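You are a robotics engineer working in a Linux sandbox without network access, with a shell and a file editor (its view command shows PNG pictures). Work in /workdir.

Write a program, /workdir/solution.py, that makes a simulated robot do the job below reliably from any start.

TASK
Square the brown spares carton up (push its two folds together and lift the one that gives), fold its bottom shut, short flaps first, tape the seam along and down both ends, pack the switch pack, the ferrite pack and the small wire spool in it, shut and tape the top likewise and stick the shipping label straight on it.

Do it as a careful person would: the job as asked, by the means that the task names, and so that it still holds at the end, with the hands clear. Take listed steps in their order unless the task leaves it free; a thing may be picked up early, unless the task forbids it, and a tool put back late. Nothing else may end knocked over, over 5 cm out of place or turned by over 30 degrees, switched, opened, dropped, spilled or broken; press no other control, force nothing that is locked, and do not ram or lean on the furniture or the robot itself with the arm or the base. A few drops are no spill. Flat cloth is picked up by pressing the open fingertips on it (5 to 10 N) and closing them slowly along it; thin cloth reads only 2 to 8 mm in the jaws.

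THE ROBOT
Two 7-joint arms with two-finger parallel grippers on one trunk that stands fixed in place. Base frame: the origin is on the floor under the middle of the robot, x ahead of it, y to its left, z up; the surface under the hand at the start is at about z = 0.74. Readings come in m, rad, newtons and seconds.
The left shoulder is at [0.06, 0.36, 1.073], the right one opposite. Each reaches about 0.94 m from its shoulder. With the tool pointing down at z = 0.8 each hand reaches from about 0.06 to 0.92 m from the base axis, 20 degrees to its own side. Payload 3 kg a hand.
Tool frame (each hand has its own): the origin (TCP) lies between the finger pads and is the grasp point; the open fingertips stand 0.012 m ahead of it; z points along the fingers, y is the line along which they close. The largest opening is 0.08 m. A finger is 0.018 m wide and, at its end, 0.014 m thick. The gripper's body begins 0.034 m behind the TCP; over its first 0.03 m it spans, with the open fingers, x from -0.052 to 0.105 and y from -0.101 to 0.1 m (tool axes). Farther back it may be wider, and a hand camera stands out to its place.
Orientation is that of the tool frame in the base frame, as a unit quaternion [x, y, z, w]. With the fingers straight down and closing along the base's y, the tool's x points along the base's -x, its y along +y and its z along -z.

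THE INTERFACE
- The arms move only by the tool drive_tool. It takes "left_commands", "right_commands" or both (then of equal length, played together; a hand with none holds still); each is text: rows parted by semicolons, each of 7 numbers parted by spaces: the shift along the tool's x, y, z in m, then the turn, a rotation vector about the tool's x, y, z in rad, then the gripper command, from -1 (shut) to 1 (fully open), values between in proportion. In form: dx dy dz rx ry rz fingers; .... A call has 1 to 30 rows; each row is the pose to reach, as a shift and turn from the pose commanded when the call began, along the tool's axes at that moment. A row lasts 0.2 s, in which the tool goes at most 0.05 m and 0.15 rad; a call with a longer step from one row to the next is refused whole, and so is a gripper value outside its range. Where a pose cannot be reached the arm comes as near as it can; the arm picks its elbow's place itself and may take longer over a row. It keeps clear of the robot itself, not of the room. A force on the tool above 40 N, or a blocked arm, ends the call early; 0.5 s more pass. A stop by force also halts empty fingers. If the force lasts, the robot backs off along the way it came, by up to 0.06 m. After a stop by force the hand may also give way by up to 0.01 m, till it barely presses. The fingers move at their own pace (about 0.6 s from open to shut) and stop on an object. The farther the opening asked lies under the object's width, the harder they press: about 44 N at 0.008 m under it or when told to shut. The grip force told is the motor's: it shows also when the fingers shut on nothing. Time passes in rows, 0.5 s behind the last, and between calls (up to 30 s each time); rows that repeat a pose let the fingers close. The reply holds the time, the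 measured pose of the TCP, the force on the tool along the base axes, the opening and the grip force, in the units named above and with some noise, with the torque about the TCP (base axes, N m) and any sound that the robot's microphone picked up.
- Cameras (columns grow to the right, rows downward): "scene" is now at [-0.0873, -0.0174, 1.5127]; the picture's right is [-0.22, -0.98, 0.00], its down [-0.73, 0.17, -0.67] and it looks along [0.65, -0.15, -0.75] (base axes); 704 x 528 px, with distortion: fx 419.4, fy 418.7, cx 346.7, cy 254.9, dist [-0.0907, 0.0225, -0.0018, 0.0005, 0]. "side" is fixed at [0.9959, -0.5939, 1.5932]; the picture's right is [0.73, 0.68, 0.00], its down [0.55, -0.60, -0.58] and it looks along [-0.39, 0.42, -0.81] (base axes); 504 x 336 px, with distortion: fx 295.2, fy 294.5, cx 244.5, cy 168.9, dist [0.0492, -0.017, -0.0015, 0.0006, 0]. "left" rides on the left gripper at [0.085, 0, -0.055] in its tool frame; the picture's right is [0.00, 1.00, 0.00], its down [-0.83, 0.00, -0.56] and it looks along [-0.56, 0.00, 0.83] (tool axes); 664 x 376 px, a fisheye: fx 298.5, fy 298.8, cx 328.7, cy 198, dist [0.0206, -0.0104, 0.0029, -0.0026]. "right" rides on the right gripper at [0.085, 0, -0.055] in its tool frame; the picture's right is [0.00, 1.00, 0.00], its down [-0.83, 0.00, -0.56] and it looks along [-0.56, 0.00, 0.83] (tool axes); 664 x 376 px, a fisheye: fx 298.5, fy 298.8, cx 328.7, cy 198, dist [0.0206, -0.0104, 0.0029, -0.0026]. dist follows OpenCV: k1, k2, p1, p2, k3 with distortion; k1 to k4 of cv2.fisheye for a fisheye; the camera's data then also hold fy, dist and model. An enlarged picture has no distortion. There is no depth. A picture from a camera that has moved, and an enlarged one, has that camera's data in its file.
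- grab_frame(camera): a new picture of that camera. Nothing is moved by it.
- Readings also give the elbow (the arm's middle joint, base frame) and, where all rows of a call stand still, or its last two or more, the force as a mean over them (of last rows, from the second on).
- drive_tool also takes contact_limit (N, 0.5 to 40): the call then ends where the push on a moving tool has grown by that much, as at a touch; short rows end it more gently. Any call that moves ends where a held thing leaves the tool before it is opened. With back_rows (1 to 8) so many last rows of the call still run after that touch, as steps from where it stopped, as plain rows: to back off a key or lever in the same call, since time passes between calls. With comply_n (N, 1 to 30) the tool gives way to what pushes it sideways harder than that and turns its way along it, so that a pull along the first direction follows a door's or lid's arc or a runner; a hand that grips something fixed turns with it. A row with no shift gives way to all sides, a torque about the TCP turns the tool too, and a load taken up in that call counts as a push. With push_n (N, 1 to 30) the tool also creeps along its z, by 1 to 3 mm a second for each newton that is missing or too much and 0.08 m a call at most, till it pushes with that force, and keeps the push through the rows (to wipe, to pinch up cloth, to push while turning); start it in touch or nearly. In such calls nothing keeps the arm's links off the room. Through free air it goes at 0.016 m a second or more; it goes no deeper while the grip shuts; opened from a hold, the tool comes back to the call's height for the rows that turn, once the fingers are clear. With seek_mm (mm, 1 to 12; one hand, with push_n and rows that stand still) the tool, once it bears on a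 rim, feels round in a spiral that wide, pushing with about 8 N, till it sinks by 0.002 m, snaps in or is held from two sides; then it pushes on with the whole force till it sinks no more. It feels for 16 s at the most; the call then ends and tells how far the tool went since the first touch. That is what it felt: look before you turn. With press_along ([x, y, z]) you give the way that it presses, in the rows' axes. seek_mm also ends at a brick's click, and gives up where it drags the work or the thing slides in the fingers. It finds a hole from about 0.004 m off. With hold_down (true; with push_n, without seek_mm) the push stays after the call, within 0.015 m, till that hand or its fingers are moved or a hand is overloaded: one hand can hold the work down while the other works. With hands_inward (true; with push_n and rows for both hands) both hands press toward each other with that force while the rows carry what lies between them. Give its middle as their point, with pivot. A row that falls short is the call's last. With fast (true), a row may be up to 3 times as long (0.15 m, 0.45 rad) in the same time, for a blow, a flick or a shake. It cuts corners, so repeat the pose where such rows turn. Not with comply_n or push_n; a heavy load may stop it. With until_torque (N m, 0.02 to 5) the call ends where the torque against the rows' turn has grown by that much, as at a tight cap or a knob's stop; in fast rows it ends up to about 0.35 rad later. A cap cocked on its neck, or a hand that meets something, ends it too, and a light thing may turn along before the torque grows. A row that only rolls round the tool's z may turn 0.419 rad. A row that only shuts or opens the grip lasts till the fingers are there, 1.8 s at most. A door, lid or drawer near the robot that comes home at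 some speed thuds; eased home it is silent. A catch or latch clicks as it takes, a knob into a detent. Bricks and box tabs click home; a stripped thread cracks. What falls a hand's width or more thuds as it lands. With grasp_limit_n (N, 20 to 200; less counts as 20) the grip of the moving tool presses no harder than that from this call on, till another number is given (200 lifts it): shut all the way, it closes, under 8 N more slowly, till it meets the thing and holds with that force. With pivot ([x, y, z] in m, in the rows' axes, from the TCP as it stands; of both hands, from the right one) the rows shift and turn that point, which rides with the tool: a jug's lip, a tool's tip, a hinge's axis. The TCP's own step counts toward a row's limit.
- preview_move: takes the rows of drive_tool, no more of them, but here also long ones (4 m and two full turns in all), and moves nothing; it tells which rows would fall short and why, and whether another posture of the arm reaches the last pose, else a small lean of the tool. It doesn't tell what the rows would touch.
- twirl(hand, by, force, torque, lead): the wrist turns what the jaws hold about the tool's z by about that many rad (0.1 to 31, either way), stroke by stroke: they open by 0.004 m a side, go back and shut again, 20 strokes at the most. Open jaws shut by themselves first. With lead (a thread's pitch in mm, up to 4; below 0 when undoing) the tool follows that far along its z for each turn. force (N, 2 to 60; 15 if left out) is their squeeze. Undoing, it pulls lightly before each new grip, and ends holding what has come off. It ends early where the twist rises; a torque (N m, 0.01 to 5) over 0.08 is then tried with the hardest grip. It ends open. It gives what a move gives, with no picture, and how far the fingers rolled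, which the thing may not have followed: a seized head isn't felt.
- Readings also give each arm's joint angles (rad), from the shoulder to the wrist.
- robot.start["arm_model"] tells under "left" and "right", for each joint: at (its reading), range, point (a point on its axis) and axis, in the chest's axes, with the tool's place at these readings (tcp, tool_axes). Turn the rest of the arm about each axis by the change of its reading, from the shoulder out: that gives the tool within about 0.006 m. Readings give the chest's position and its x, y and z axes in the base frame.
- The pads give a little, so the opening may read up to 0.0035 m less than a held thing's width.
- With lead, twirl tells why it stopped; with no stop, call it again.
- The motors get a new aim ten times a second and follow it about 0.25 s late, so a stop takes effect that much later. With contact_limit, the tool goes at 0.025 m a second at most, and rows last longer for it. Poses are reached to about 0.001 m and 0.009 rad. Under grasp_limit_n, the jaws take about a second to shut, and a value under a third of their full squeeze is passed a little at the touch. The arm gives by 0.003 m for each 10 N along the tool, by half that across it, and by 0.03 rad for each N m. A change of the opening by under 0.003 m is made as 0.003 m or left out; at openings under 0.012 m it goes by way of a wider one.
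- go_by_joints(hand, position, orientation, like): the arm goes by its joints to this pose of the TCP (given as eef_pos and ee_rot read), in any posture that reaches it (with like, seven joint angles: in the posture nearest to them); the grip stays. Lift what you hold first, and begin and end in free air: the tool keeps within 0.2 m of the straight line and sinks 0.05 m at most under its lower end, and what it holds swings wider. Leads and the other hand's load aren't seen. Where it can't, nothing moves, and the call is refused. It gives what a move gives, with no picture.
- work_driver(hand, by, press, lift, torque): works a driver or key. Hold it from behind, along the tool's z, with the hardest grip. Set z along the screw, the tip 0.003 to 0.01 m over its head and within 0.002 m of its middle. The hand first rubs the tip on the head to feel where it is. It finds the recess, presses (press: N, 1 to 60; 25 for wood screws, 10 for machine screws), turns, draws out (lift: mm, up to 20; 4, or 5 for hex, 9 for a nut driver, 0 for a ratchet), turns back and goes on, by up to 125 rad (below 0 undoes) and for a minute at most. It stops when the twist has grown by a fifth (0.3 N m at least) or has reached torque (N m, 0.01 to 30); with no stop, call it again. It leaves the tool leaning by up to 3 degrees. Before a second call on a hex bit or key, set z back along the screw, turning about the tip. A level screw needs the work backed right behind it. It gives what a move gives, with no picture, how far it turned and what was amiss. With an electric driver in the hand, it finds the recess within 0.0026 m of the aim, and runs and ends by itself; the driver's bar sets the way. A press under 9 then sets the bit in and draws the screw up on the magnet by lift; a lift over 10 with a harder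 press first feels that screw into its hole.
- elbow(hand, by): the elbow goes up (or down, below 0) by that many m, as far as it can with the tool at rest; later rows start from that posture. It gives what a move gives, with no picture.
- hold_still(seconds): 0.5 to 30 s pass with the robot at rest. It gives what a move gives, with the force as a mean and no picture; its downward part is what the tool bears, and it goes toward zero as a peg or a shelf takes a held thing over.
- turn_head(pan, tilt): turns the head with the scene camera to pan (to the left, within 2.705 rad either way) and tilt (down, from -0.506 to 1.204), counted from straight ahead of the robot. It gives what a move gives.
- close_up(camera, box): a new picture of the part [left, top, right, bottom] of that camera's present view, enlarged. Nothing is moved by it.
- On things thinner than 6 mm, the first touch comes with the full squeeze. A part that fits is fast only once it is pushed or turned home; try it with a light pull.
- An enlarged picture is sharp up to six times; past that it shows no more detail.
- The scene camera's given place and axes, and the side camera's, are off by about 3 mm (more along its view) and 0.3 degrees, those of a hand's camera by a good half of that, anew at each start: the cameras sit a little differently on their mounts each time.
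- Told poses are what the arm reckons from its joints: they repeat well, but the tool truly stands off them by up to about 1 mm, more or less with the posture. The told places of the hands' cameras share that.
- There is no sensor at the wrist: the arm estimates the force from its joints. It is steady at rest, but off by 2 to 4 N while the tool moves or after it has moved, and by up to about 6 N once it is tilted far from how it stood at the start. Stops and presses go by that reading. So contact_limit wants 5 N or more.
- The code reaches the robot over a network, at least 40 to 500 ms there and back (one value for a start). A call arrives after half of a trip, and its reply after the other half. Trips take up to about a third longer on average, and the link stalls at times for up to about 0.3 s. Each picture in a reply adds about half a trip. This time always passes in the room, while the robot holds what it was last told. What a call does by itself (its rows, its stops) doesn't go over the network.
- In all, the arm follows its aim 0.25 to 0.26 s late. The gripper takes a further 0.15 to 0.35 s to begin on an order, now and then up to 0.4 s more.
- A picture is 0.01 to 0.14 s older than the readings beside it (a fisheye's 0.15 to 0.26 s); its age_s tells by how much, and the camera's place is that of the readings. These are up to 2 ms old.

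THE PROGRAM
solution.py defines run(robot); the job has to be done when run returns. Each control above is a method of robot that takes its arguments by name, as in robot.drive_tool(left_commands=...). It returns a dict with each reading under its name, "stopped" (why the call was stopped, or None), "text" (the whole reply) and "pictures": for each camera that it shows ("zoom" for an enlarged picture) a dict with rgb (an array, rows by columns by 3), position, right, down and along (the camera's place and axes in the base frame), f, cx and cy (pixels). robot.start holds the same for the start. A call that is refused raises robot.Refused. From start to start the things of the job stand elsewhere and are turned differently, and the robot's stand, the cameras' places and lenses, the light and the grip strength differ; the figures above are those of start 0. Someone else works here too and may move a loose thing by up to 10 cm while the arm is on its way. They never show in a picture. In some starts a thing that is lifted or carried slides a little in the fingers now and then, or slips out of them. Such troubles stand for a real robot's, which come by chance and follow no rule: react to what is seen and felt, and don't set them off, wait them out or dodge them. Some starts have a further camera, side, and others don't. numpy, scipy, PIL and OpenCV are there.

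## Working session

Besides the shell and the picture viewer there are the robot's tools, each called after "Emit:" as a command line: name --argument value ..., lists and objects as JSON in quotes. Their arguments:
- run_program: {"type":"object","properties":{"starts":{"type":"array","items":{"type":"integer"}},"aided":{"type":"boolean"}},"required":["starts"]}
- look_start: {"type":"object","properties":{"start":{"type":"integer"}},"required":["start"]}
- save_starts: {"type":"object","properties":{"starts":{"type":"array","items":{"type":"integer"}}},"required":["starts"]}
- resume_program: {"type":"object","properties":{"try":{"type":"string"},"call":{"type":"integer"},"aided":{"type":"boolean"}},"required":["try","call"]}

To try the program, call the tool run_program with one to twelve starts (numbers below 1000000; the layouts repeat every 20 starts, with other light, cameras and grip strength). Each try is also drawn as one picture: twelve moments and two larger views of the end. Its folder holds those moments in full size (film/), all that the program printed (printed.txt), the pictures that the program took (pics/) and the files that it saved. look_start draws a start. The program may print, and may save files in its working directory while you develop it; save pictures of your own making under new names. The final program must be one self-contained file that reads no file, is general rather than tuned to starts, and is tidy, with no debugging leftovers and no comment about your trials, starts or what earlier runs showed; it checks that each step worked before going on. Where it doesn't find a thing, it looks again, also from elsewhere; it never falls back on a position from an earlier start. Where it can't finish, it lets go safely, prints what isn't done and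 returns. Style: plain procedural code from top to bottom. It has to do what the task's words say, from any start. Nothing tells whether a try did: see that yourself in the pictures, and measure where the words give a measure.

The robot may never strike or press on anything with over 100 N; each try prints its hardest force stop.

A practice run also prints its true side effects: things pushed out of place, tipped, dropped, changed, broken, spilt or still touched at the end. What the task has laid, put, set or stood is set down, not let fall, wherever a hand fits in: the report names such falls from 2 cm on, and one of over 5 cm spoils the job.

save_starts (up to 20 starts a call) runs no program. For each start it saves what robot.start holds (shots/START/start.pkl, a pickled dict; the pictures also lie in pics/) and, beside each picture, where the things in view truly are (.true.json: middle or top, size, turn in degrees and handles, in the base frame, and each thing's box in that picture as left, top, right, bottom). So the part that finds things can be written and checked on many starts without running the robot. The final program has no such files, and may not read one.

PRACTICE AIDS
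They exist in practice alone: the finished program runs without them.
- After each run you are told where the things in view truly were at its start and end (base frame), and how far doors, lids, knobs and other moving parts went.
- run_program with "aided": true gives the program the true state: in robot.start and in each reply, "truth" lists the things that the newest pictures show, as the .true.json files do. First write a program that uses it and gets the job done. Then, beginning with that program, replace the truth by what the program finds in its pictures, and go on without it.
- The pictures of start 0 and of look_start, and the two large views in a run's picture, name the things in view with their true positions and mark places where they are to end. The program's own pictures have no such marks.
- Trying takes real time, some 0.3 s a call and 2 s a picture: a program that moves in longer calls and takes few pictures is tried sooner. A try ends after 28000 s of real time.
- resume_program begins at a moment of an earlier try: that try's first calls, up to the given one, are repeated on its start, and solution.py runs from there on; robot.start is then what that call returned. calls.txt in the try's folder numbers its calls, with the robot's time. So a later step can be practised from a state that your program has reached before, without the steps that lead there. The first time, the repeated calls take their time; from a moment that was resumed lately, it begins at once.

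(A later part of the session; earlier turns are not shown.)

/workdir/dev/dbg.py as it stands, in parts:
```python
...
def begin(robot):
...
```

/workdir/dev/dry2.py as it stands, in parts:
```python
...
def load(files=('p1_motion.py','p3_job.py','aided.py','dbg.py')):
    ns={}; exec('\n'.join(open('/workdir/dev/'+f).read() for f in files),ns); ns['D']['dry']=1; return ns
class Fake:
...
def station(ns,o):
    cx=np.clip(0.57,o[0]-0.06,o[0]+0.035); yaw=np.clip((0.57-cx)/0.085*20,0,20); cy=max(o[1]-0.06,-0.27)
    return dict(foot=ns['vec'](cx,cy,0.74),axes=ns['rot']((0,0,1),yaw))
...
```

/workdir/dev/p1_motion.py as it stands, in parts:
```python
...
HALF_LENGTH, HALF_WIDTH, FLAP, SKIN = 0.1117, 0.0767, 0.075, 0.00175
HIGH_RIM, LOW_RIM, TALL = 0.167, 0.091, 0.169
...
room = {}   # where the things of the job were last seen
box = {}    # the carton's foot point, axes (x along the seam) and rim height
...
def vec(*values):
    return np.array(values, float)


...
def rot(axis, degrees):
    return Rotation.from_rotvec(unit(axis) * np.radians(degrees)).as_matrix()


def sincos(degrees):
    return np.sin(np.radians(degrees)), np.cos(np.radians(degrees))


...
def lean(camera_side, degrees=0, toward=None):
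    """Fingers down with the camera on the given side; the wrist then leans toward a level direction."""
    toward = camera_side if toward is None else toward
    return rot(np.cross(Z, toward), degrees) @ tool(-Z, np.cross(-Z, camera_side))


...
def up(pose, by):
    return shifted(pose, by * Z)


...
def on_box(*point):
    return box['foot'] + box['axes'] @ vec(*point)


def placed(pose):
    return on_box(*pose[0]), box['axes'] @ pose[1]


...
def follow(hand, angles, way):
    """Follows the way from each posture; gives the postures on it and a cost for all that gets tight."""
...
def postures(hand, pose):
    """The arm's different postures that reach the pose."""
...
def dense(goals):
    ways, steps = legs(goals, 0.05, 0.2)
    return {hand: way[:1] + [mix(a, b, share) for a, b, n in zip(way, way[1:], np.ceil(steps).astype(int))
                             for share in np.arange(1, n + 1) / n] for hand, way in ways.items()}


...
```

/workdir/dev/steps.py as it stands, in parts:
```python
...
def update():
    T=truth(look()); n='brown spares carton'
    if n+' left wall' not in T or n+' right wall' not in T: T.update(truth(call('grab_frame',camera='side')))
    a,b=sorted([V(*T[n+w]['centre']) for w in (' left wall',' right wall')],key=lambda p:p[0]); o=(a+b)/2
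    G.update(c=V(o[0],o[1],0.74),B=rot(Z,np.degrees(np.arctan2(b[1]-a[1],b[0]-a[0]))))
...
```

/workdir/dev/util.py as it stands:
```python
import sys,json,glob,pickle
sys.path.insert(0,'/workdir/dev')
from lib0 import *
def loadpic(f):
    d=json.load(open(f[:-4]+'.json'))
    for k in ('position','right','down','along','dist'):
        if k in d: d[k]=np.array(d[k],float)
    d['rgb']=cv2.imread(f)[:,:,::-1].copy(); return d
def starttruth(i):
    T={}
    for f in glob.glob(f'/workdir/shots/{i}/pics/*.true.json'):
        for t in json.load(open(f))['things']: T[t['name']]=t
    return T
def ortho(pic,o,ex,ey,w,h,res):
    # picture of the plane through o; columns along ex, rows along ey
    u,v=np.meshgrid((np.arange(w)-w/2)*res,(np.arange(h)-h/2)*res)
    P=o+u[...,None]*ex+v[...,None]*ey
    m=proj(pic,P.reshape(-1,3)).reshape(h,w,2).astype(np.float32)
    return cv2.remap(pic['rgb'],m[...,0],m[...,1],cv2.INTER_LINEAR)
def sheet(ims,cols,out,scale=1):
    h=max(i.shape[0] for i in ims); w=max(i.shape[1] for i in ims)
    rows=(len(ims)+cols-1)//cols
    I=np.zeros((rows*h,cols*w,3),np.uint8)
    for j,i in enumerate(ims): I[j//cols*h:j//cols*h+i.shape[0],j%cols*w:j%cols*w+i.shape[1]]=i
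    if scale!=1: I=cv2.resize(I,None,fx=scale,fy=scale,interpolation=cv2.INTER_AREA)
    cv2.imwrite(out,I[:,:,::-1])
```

```bash
cd /workdir/dev; export OMP_NUM_THREADS=1; cat > t8.py <<'E'
import dry2,sys,itertools,numpy as np
from util import starttruth
ns=dry2.load(); ns['print']=lambda *a:0; globals().update({k:v for k,v in ns.items() if k not in('print',) and not k.startswith('__')})
TT={i:starttruth(i) for i in range(20)}; FF={i:dry2.Fake(ns,i) for i in range(20)}
def cost(i,roll,pitch,yaw_mid,pitch_mid,dx,cam=1):
    begin(FF[i]); c=TT[i]['brown spares carton']; o=vec(*c['centre'][:2],0.74); axes=rot(Z,c['yaw']+90); box.update(foot=o,axes=axes,top=0.15); room.update(back=o[0]+0.275)
    s,k=sincos(39); pinch=on_box(-0.1025,0.085-0.15*k,0.005+0.15*s); R0=lean(cam*Y,roll,Y)
    P=lambda p:axes@rot(Y,p-90)@R0
    taking=[(pinch+axes@vec(-0.05,0.03,0.10),P(pitch+10)),(pinch+axes@vec(-0.05,0,0.005),P(pitch)),(pinch,P(pitch)),(pinch+vec(0.02,0,0.08),P(pitch)),(pinch+vec(dx,0.03,0.20),rot(Z,yaw_mid)@P(pitch_mid))]
    box.update(dry2.station(ns,o),rim=HIGH_RIM)
    def fp(a,t):
        (s,c),(ss,cs)=sincos(a),sincos(t); return placed((vec(HALF_WIDTH*cs-0.085,HALF_WIDTH*ss+0.058*s,HIGH_RIM+0.058*c),rot(X,-a)@rot(Z,90)@R0))
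    way=dense({'left':taking+[up(fp(0,39),0.065),fp(0,39),fp(40,137),fp(80,90)]})['left']
    Q=postures('left',way[0])
    if not len(Q): return 99
    return follow('left',Q,way)[1].min()
if __name__=='__main__':
    cam=int(sys.argv[1]); out=[]
    for a in itertools.product((0,15,30,45),(35,50),(0,45,-30),(90,60),(0.07,0.16)):
        c=[cost(i,*a,cam) for i in (16,1,8,0,12)]; out.append((max(c),a,np.round(c,1)))
    for o in sorted(out,key=lambda o:o[0])[:14]: print(cam,*o[1:])
    for o in sorted([o for o in out if o[1][1]==35],key=lambda o:o[0])[:6]: print('p35',cam,*o[1:])
E
time (python3 t8.py 1 > /tmp/a.txt 2>&1 &  python3 t8.py -1 > /tmp/b.txt 2>&1; wait); cat /tmp/a.txt /tmp/b.txt
```

```text
1 (0, 35, -30, 60, 0.07) [0.2 0.1 1.  0.3 0. ]
1 (15, 35, 0, 60, 0.07) [3.8 1.2 6.7 0.5 0.1]
1 (15, 35, -30, 60, 0.07) [4.2 1.2 6.8 0.6 0.2]
1 (15, 50, 0, 60, 0.07) [3.5 1.2 6.8 0.1 0. ]
1 (15, 50, -30, 60, 0.07) [3.6 1.1 6.9 0.1 0. ]
1 (45, 50, 0, 60, 0.07) [6.1 5.5 5.2 7.  6.6]
1 (45, 50, 0, 90, 0.07) [5.4 5.4 5.  7.1 6.6]
1 (45, 50, -30, 60, 0.07) [6.5 5.6 5.4 7.2 6.7]
1 (30, 50, 45, 60, 0.07) [7.4 5.8 5.8 4.4 1.9]
1 (45, 50, 0, 60, 0.16) [5.9 5.3 5.2 7.8 6.6]
1 (30, 35, 45, 60, 0.07) [7.8 6.  6.7 4.8 2.1]
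1 (30, 50, 45, 90, 0.07) [7.9 5.8 6.2 4.  1.7]
1 (30, 50, -30, 60, 0.07) [7.9 5.8 6.  3.9 1.7]
1 (30, 50, 0, 90, 0.07) [7.9 5.8 6.  4.3 1.7]
p35 1 (0, 35, -30, 60, 0.07) [0.2 0.1 1.  0.3 0. ]
p35 1 (15, 35, 0, 60, 0.07) [3.8 1.2 6.7 0.5 0.1]
p35 1 (15, 35, -30, 60, 0.07) [4.2 1.2 6.8 0.6 0.2]
p35 1 (30, 35, 45, 60, 0.07) [7.8 6.  6.7 4.8 2.1]
p35 1 (30, 35, -30, 60, 0.07) [8.  6.6 7.  3.9 2.3]
p35 1 (30, 35, 0, 60, 0.07) [8.3 6.6 7.4 4.1 2.3]
-1 (45, 50, 45, 90, 0.07) [3.5 0.6 0.  2.7 4.7]
-1 (45, 50, 0, 60, 0.07) [2.2 1.2 0.  2.7 5. ]
-1 (45, 50, 45, 60, 0.07) [5.6 0.6 0.  2.7 4.7]
-1 (45, 50, 0, 60, 0.16) [2.3 1.1 0.1 3.9 5.6]
-1 (0, 35, -30, 60, 0.07) [5.6 2.9 7.3 4.5 3. ]
-1 (30, 35, 45, 90, 0.07) [6.8 5.6 0.8 7.4 7.1]
-1 (30, 35, 45, 60, 0.07) [4.7 5.6 0.8 7.9 6.2]
-1 (30, 50, 45, 60, 0.07) [4.7 5.6 0.8 8.7 7.7]
-1 (30, 35, 0, 60, 0.07) [ 8.6  5.7  1.   8.2 10.2]
-1 (30, 50, 0, 60, 0.07) [ 8.4  5.6  0.8  8.7 10.4]
-1 (45, 50, 45, 90, 0.16) [ 3.2  0.6  0.  12.7  4.7]
-1 (30, 50, 45, 90, 0.07) [13.2  5.6  0.8  8.3  8.7]
-1 (45, 35, 45, 60, 0.07) [13.7  0.6  0.   2.5  4.9]
-1 (30, 35, 0, 90, 0.07) [ 7.4  5.6  1.6  8.8 15. ]
p35 -1 (0, 35, -30, 60, 0.07) [5.6 2.9 7.3 4.5 3. ]
p35 -1 (30, 35, 45, 90, 0.07) [6.8 5.6 0.8 7.4 7.1]
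p35 -1 (30, 35, 45, 60, 0.07) [4.7 5.6 0.8 7.9 6.2]
p35 -1 (30, 35, 0, 60, 0.07) [ 8.6  5.7  1.   8.2 10.2]
p35 -1 (45, 35, 45, 60, 0.07) [13.7  0.6  0.   2.5  4.9]
p35 -1 (30, 35, 0, 90, 0.07) [ 7.4  5.6  1.6  8.8 15. ]
real	0m20.257s
user	0m39.223s
sys	0m0.283s
```

```bash
cd /workdir/dev; ls -la; wc -l *.py
```

```text
total 300
drwxr-xr-x 2 agent agent  4096 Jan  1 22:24 .
drwxr-xr-x 7 agent agent  4096 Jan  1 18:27 ..
-rw-r--r-- 1 agent agent  3708 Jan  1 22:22 aided.py
-rw-r--r-- 1 agent agent  3846 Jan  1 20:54 caps.py
-rw-r--r-- 1 agent agent  2963 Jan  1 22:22 dbg.py
-rw-r--r-- 1 agent agent  2539 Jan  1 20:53 dry.py
-rw-r--r-- 1 agent agent  4273 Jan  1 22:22 dry2.py
-rw-r--r-- 1 agent agent   690 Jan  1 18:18 e1.py
-rw-r--r-- 1 agent agent  1219 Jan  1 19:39 e10.py
-rw-r--r-- 1 agent agent  1080 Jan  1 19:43 e11.py
-rw-r--r-- 1 agent agent  2686 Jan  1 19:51 e12.py
-rw-r--r-- 1 agent agent  2074 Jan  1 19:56 e13.py
-rw-r--r-- 1 agent agent  2118 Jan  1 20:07 e14.py
-rw-r--r-- 1 agent agent  3123 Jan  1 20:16 e15.py
-rw-r--r-- 1 agent agent  4075 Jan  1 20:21 e16.py
-rw-r--r-- 1 agent agent  1140 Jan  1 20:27 e17.py
-rw-r--r-- 1 agent agent   848 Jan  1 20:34 e18.py
-rw-r--r-- 1 agent agent   278 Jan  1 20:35 e19.py
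-rw-r--r-- 1 agent agent  1097 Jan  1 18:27 e2.py
-rw-r--r-- 1 agent agent   279 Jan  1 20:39 e20.py
-rw-r--r-- 1 agent agent  1042 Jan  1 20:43 e21.py
-rw-r--r-- 1 agent agent   546 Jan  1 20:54 e22.py
-rw-r--r-- 1 agent agent   129 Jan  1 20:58 e23.py
-rw-r--r-- 1 agent agent   215 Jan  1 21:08 e24.py
-rw-r--r-- 1 agent agent   729 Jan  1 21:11 e25.py
-rw-r--r-- 1 agent agent   739 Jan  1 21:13 e26.py
-rw-r--r-- 1 agent agent  1198 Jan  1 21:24 e27.py
-rw-r--r-- 1 agent agent  1089 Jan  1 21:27 e28.py
-rw-r--r-- 1 agent agent   703 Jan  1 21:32 e29.py
-rw-r--r-- 1 agent agent  1265 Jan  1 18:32 e3.py
-rw-r--r-- 1 agent agent   985 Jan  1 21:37 e30.py
-rw-r--r-- 1 agent agent  1099 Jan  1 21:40 e31.py
-rw-r--r-- 1 agent agent   734 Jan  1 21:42 e32.py
-rw-r--r-- 1 agent agent   195 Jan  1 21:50 e33.py
-rw-r--r-- 1 agent agent   649 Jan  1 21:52 e34.py
-rw-r--r-- 1 agent agent   591 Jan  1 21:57 e35.py
-rw-r--r-- 1 agent agent    54 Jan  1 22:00 e36.py
-rw-r--r-- 1 agent agent   299 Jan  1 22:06 e37.py
-rw-r--r-- 1 agent agent   262 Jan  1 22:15 e38.py
-rw-r--r-- 1 agent agent   945 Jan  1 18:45 e4.py
-rw-r--r-- 1 agent agent  1080 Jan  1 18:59 e5.py
-rw-r--r-- 1 agent agent   776 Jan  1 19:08 e6.py
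-rw-r--r-- 1 agent agent  1052 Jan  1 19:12 e7.py
-rw-r--r-- 1 agent agent   977 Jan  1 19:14 e8.py
-rw-r--r-- 1 agent agent  1335 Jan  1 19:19 e9.py
-rw-r--r-- 1 agent agent  1342 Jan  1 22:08 fitik.py
-rw-r--r-- 1 agent agent   673 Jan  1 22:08 fitik2.py
-rw-r--r-- 1 agent agent  1030 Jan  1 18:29 kin.py
-rw-r--r-- 1 agent agent 10938 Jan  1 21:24 lib0.py
-rw-r--r-- 1 agent agent 14076 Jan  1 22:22 p1_motion.py
-rw-r--r-- 1 agent agent 15145 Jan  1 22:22 p3_job.py
-rw-r--r-- 1 agent agent   316 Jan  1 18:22 sheet.py
-rw-r--r-- 1 agent agent 13447 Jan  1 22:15 steps.py
-rw-r--r-- 1 agent agent  1243 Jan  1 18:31 study1.py
-rw-r--r-- 1 agent agent   576 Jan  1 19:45 t1.py
-rw-r--r-- 1 agent agent   518 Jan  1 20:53 t2.py
-rw-r--r-- 1 agent agent   615 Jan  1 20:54 t3.py
-rw-r--r-- 1 agent agent   706 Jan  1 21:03 t4.py
-rw-r--r-- 1 agent agent   894 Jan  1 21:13 t5.py
-rw-r--r-- 1 agent agent   420 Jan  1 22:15 t6.py
-rw-r--r-- 1 agent agent  1049 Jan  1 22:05 t7.py
-rw-r--r-- 1 agent agent  1640 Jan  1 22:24 t8.py
-rw-r--r-- 1 agent agent  1189 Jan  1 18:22 util.py
    70 aided.py
    60 caps.py
    45 dbg.py
    34 dry.py
    54 dry2.py
    18 e1.py
    23 e10.py
    20 e11.py
    50 e12.py
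    40 e13.py
    36 e14.py
    56 e15.py
    68 e16.py
    19 e17.py
    18 e18.py
     7 e19.py
    25 e2.py
     9 e20.py
    14 e21.py
     9 e22.py
     5 e23.py
     5 e24.py
    11 e25.py
    12 e26.py
    17 e27.py
    16 e28.py
    12 e29.py
    30 e3.py
    16 e30.py
    15 e31.py
    14 e32.py
     5 e33.py
    10 e34.py
     9 e35.py
     3 e36.py
     7 e37.py
     6 e38.py
    20 e4.py
    22 e5.py
    17 e6.py
    24 e7.py
    21 e8.py
    23 e9.py
    29 fitik.py
     9 fitik2.py
    21 kin.py
   200 lib0.py
   330 p1_motion.py
   309 p3_job.py
     8 sheet.py
   205 steps.py
    26 study1.py
    12 t1.py
     7 t2.py
    10 t3.py
    13 t4.py
    15 t5.py
     4 t6.py
    16 t7.py
    22 t8.py
    26 util.py
  2257 total
```

```bash
cd /workdir/dev; cat p1_motion.py
```

```text
"""Sets up, tapes, packs, closes and labels the brown spares carton with two arms."""
import itertools

import cv2
import numpy as np
from scipy.optimize import least_squares
from scipy.spatial.transform import Rotation

X, Y, Z = np.eye(3)
HANDS = ('left', 'right')
SIDE = {'left': 1, 'right': -1}
TABLE = 0.74

# The carton, from hinge to hinge; its rim stands high while it rests on its top flaps.
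HALF_LENGTH, HALF_WIDTH, FLAP, SKIN = 0.1117, 0.0767, 0.075, 0.00175
HIGH_RIM, LOW_RIM, TALL = 0.167, 0.091, 0.169

state = {}  # the robot, its last reply, and what each hand was last told
room = {}   # where the things of the job were last seen
box = {}    # the carton's foot point, axes (x along the seam) and rim height


# ---------------------------------------------------------------- geometry

def vec(*values):
    return np.array(values, float)


def unit(v):
    return np.asarray(v, float) / np.linalg.norm(v)


def rot(axis, degrees):
    return Rotation.from_rotvec(unit(axis) * np.radians(degrees)).as_matrix()


def sincos(degrees):
    return np.sin(np.radians(degrees)), np.cos(np.radians(degrees))


def bearing(v):
    return np.degrees(np.arctan2(v[1], v[0]))


def wrap(angle, period=360):
    return (angle + period / 2) % period - period / 2


def tool(fingers, closing):
    z = unit(fingers)
    y = unit(closing - z * (closing @ z))
    return np.stack([np.cross(y, z), y, z], 1)


def lean(camera_side, degrees=0, toward=None):
    """Fingers down with the camera on the given side; the wrist then leans toward a level direction."""
    toward = camera_side if toward is None else toward
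    return rot(np.cross(Z, toward), degrees) @ tool(-Z, np.cross(-Z, camera_side))


def turn_between(a, b):
    return cv2.Rodrigues(a.T @ b)[0].ravel()


def mix(a, b, share):
    return a[0] + (b[0] - a[0]) * share, a[1] @ cv2.Rodrigues(turn_between(a[1], b[1]) * share)[0]


def shifted(pose, by):
    return pose[0] + by, pose[1]


def up(pose, by):
    return shifted(pose, by * Z)


def back(pose, by):
    return shifted(pose, -by * pose[1][:, 2])


def on_box(*point):
    return box['foot'] + box['axes'] @ vec(*point)


def placed(pose):
    return on_box(*pose[0]), box['axes'] @ pose[1]


# ---------------------------------------------------------------- moving the hands

def call(name, **arguments):
    reply = getattr(state['robot'], name)(**arguments)
    if 'left_eef_pos' in reply:
        state['reply'] = reply
    return reply


def reading(hand, name):
    return np.array(state['reply'][hand + '_' + name])


def pose_of(hand):
    return reading(hand, 'eef_pos'), Rotation.from_quat(reading(hand, 'ee_rot')).as_matrix()


def force(hand):
    return reading(hand, 'ft_force')


def aim(hand):
    return state['aim'][hand]


def play(paths, grips=None, **options):
    """Drives the hands through their poses, one row a pose."""
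    state['grip'].update(grips or {})
    count = max(len(path) for path in paths.values())
    for first in range(0, count, 30):
        commands = {}
        for hand, path in paths.items():
            rows = (path + path[-1:] * count)[first:min(count, first + 30)]
            origin, axes = aim(hand)
            commands[hand + '_commands'] = ';'.join(
                ' '.join('%.5f' % v for v in [*axes.T @ (p - origin), *turn_between(axes, r), state['grip'][hand]])
                for p, r in rows)
            state['aim'][hand] = rows[-1]
        reply = call('drive_tool', **commands, **options)
        state['heard'] += ''.join(line for line in reply['text'].split('\n') if 'heard' in line)
        if reply['stopped'] or 'out of reach' in reply['text'] or 'measured one' in reply['text']:
            state['aim'].update({hand: pose_of(hand) for hand in HANDS})
            if reply['stopped'] and 'contact_limit' in options:
                return reply
            raise RuntimeError('a move ended early (%s)' % (reply['stopped'] or 'out of reach'))
    for hand in paths:
        off = np.linalg.norm(aim(hand)[0] - pose_of(hand)[0])
        if 'push_n' in options or (off > 0.0025 and np.linalg.norm(force(hand)) < 5.5):
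            state['aim'][hand] = pose_of(hand)[0], aim(hand)[1]
    return reply


def legs(goals, step, turn):
    """The hands' ways with equally many poses each, and the number of steps that each leg takes."""
    count = max(len(way) for way in goals.values())
    ways = {hand: way + way[-1:] * (count - len(way)) for hand, way in goals.items()}
    steps = [max(max(np.linalg.norm(way[i + 1][0] - way[i][0]) / step,
                     np.linalg.norm(turn_between(way[i][1], way[i + 1][1])) / turn, 1e-6) for way in ways.values())
             for i in range(count - 1)]
    return ways, np.array(steps)


def go(goals, grips=None, step=0.045, **options):
    """Moves the hands together through their lists of poses, easing in and out."""
    ways, steps = legs({hand: [aim(hand)] + way for hand, way in goals.items()}, step, 0.14 * min(1, step / 0.02) ** 0.5)
    ends = np.r_[0, np.cumsum(steps)]
    pace = [0.5] + [1.0] * max(0, int(np.ceil(ends[-1] - 1.2))) + [0.5, 0.2]
    marks = np.cumsum(pace) / sum(pace) * ends[-1]
    leg = np.clip(np.searchsorted(ends, marks) - 1, 0, len(steps) - 1)
    return play({hand: [mix(way[i], way[i + 1], (mark - ends[i]) / steps[i]) for i, mark in zip(leg, marks)]
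                 for hand, way in ways.items()}, grips, **options)


def move(hand, *poses, grip=None, **options):
    return go({hand: list(poses)}, None if grip is None else {hand: grip}, **options)


def set_grips(grips, **options):
    return play({hand: [aim(hand)] * 2 for hand in grips}, grips, **options)


def bear_down(hand, newtons):
    """The hand presses down where it is, and keeps pressing till it is next moved."""
    way = [float(v) for v in aim(hand)[1].T @ -Z]
    play({hand: [aim(hand)] * 8}, push_n=newtons, press_along=way, hold_down=True)


# ---------------------------------------------------------------- choosing the arms' postures

# Each link's length, offset and twist (modified Denavit-Hartenberg), and its shape as rods with a radius.
LINKS = [(0, 0.333, 0), (0, 0, -1), (0, 0.316, 1), (0.0825, 0, 1), (-0.0825, 0.384, -1), (0, 0, 1), (0.088, 0, 1)]
SENSE = {'left': vec(-1, 1, -1, -1, -1, -1, -1), 'right': vec(1, 1, 1, -1, 1, -1, 1)}
RODS = [(2, (0, 0, -.22), (0, 0, -.07), .06), (3, (0, 0, -.06), (0, 0, .06), .06), (4, (0, 0, -.31), (0, 0, -.21), .06),
        (4, (0, .08, -.2), (0, .08, -.06), .028), (4, (0, .04, 0), (0, .08, 0), .048), (5, (0, 0, -.03), (0, 0, .012), .048),
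        (6, (0, 0, -.04), (0, 0, .07), .044), (7, (0, -.08, -.07), (0, .08, -.07), .028),
        (7, (-.036, 0, -.068), (.094, 0, -.07), .018)]
BALLS = np.array([(link, *p, radius) for link, a, b, radius in RODS
                  for p in np.linspace(a, b, 2 + int(np.linalg.norm(np.subtract(a, b)) / 0.04))])


def link_frames(hand, angles):
    """The frames of the seven links and of the tool, for each row of joint angles."""
    angles = angles * SENSE[hand] + vec(0, 0, 0, 0, 0, np.pi, -SIDE[hand] * np.pi / 4)
    frame, frames = np.eye(4), []
    frame[:3, 3] = 0.06, 0.36 * SIDE[hand], 0.74
    for (length, offset, twist), angle in zip(LINKS, angles.T):
        c, s, level = np.cos(angle), np.sin(angle), 1 - abs(twist)
        link = np.zeros((len(angle), 4, 4))
        link[:, 0, 0], link[:, 0, 1], link[:, 1, 0], link[:, 1, 1] = c, -s, s * level, c * level
        link[:, 2, 0], link[:, 2, 1] = s * twist, c * twist
        link[:, :3, 2], link[:, :, 3] = (0, -twist, level), (length, -offset * twist, offset * level, 1)
        frame = frame @ link
        frames.append(frame)
    flange = np.eye(4)
    flange[:3, :3], flange[2, 3] = rot(Z, -135 * SIDE[hand]), 0.207
    return np.stack(frames + [frame @ flange], 1)


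def reach(hand, angles, pose, rounds):
    """Takes each posture to the pose by the least joint motion, as the arm does; also gives the miss."""
    for _ in range(rounds):
        frames = link_frames(hand, angles)
        tcp = frames[:, 7, :3, 3]
        miss = np.c_[pose[0] - tcp, Rotation.from_matrix(pose[1] @ frames[:, 7, :3, :3].transpose(0, 2, 1)).as_rotvec()]
        axes = frames[:, :7, :3, 2] * SENSE[hand][:, None]
        gain = np.concatenate([np.cross(axes, tcp[:, None] - frames[:, :7, :3, 3]), axes], 2)
        change = (gain @ np.linalg.solve(gain.transpose(0, 2, 1) @ gain + 1e-4 * np.eye(6), miss[..., None]))[..., 0]
        angles = angles + change * np.minimum(1, 0.4 / (abs(change).max(1, keepdims=True) + 1e-9))
    return angles, np.linalg.norm(miss[:, :3], axis=1)


def arm_balls(hand, angles):
    frames = link_frames(hand, angles)[:, BALLS[:, 0].astype(int)]
    return (frames[..., :3, :3] @ BALLS[:, 1:4, None])[..., 0] + frames[..., :3, 3]


def room_gap(points):
    """How far the points lie from the things on the table, the carton and the instruction board."""
    local = (points - box['foot']) @ box['axes']
    carton = np.linalg.norm(np.maximum(abs(local) - vec(0.12, 0.12, box['top']), 0), axis=-1)
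    board = (room['back'] - points[..., 0]) * 0.94 + (points[..., 2] - TABLE) * 0.34
    return np.minimum(np.minimum(points[..., 2] - TABLE - 0.05, carton), np.maximum(board, points[..., 2] - TABLE - 0.27))


def lack(value, wanted):
    return (np.maximum(0, wanted - value) / wanted) ** 2


def follow(hand, angles, way):
    """Follows the way from each posture; gives the postures on it and a cost for all that gets tight."""
    limits = state['limits']
    trail, cost = [], np.zeros((5, len(angles)))
    for pose in way:
        before = angles
        angles, miss = reach(hand, angles, pose, 3)
        margin = np.minimum(angles - limits[:, 0], limits[:, 1] - angles).min(1)
        links = BALLS[:, 0] < 6
        gap = (room_gap(arm_balls(hand, angles)[:, links]) - BALLS[links, 4]).min(1)
        cost = np.maximum(cost, [lack(margin, 0.3), lack(gap, 0.04), lack(0.9 - abs(angles - before).max(1), 0.6),
                                 np.minimum(miss / 0.002, 10) ** 2, 0.3 * lack(angles[:, 5] + 0.5, 0.8)])
        trail.append(angles)
    return np.array(trail), cost.sum(0)


def postures(hand, pose):
    """The arm's different postures that reach the pose."""
    seeds = np.array([(-0.8 * roll, 0.2, roll, 2.2, twist, 0.9, spin)
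                      for roll in np.linspace(-1.8, 1.8, 10) for twist in (-1.3, 0, 1.3) for spin in (-2.6, -0.8, 1.0)])
    angles, miss = reach(hand, seeds, pose, 25)
    limits, found = state['limits'], []
    angles[:, 6] = wrap(angles[:, 6] - limits[6].mean(), 2 * np.pi) + limits[6].mean()
    for q in angles[(miss < 0.001) & (np.minimum(angles - limits[:, 0], limits[:, 1] - angles).min(1) > 0.1)]:
        if all(abs(q - other).max() > 0.15 for other in found):
            found.append(q)
    return np.array(found).reshape(-1, 7)


def dense(goals):
    ways, steps = legs(goals, 0.05, 0.2)
    return {hand: way[:1] + [mix(a, b, share) for a, b, n in zip(way, way[1:], np.ceil(steps).astype(int))
                             for share in np.arange(1, n + 1) / n] for hand, way in ways.items()}


def aloft(pose):
    """The pose raised so that the whole hand clears the carton."""
    low = min((pose[1] @ vec(*p))[2] for p in [(0, 0, .012), (.11, 0, -.055), (-.052, 0, -.05), (0, .1, -.034), (0, -.1, -.034)])
    return up(pose, max(0, TABLE + max(box['top'], 0.1) + 0.03 + state['load'] - low - pose[0][2]))


def parked(hand, axes):
    return vec(0.45, 0.3 * SIDE[hand], 1.17), axes


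def plan(goals, alone=False):
    """The least cost of following the ways, and for each hand the posture to begin from (None: as it stands)."""
    work, options = dense(goals), {}
    for hand in HANDS:
        now = reading(hand, 'joint angles')[None]
        if hand not in goals:
            options[hand] = [(0, None, now)]
            continue
        entry, rest = aloft(work[hand][0]), parked(hand, work[hand][0][1])
        options[hand] = []
        for angles, lead in ((now, [aim(hand), aloft(aim(hand))]), (postures(hand, rest), [rest])):
            if len(angles):
                trail, cost = follow(hand, angles, dense({hand: lead + [entry, work[hand][0]]})[hand] + work[hand])
                cost += 0.02 * abs(trail[-1, :, 2]) + (0 if angles is now else 0.1)
                options[hand] += [(cost[i], None if angles is now else angles[i], trail[-len(work[hand]):, i])
                                  for i in np.argsort(cost)[:10]]
    balls = {hand: [arm_balls(hand, trail[::2]) for _, _, trail in options[hand]] for hand in HANDS}
    best = (np.inf, {})
    for (left, a), (right, b) in itertools.product(*(zip(options[hand], balls[hand]) for hand in HANDS)):
        if left[0] + right[0] < best[0]:
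            gaps = np.linalg.norm(a[:, :, None] - b[:, None], axis=-1) - BALLS[:, 4] - BALLS[:, 4, None]
            cost = left[0] + right[0] + (0 if alone else 2 * lack(gaps.min(), 0.05))
            if cost < best[0]:
                best = cost, {'left': left[1], 'right': right[1]}
    return best


def by_joints(hand, pose, like):
    call('go_by_joints', hand=hand, position=[float(v) for v in pose[0]], like=[float(v) for v in like],
         orientation=[float(v) for v in Rotation.from_matrix(pose[1]).as_quat()])
    state['aim'][hand] = pose


def bring(goals, grips=None):
    """Brings the hands over the top to the first pose of their ways, in postures that suit the whole ways."""
    starts = plan(goals)[1]
    changed = [hand for hand in goals if starts[hand] is not None]
    if changed:
        go({hand: [aloft(aim(hand)), mix(aloft(aim(hand)), parked(hand, aim(hand)[1]), 0.7)] for hand in changed})
    for hand in changed:
        by_joints(hand, parked(hand, goals[hand][0][1]), starts[hand])
    go({hand: [aloft(aim(hand)), aloft(way[0]), way[0]] for hand, way in goals.items()}, grips)


def clear_away(hand):
    """Takes a free hand up and out of the other's way."""
    aside = vec(0.5, 0.42 * SIDE[hand], 1.12), aim(hand)[1]
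    if np.linalg.norm(aim(hand)[0] - aside[0]) > 0.02:
        move(hand, aloft(aim(hand)), aside)
```

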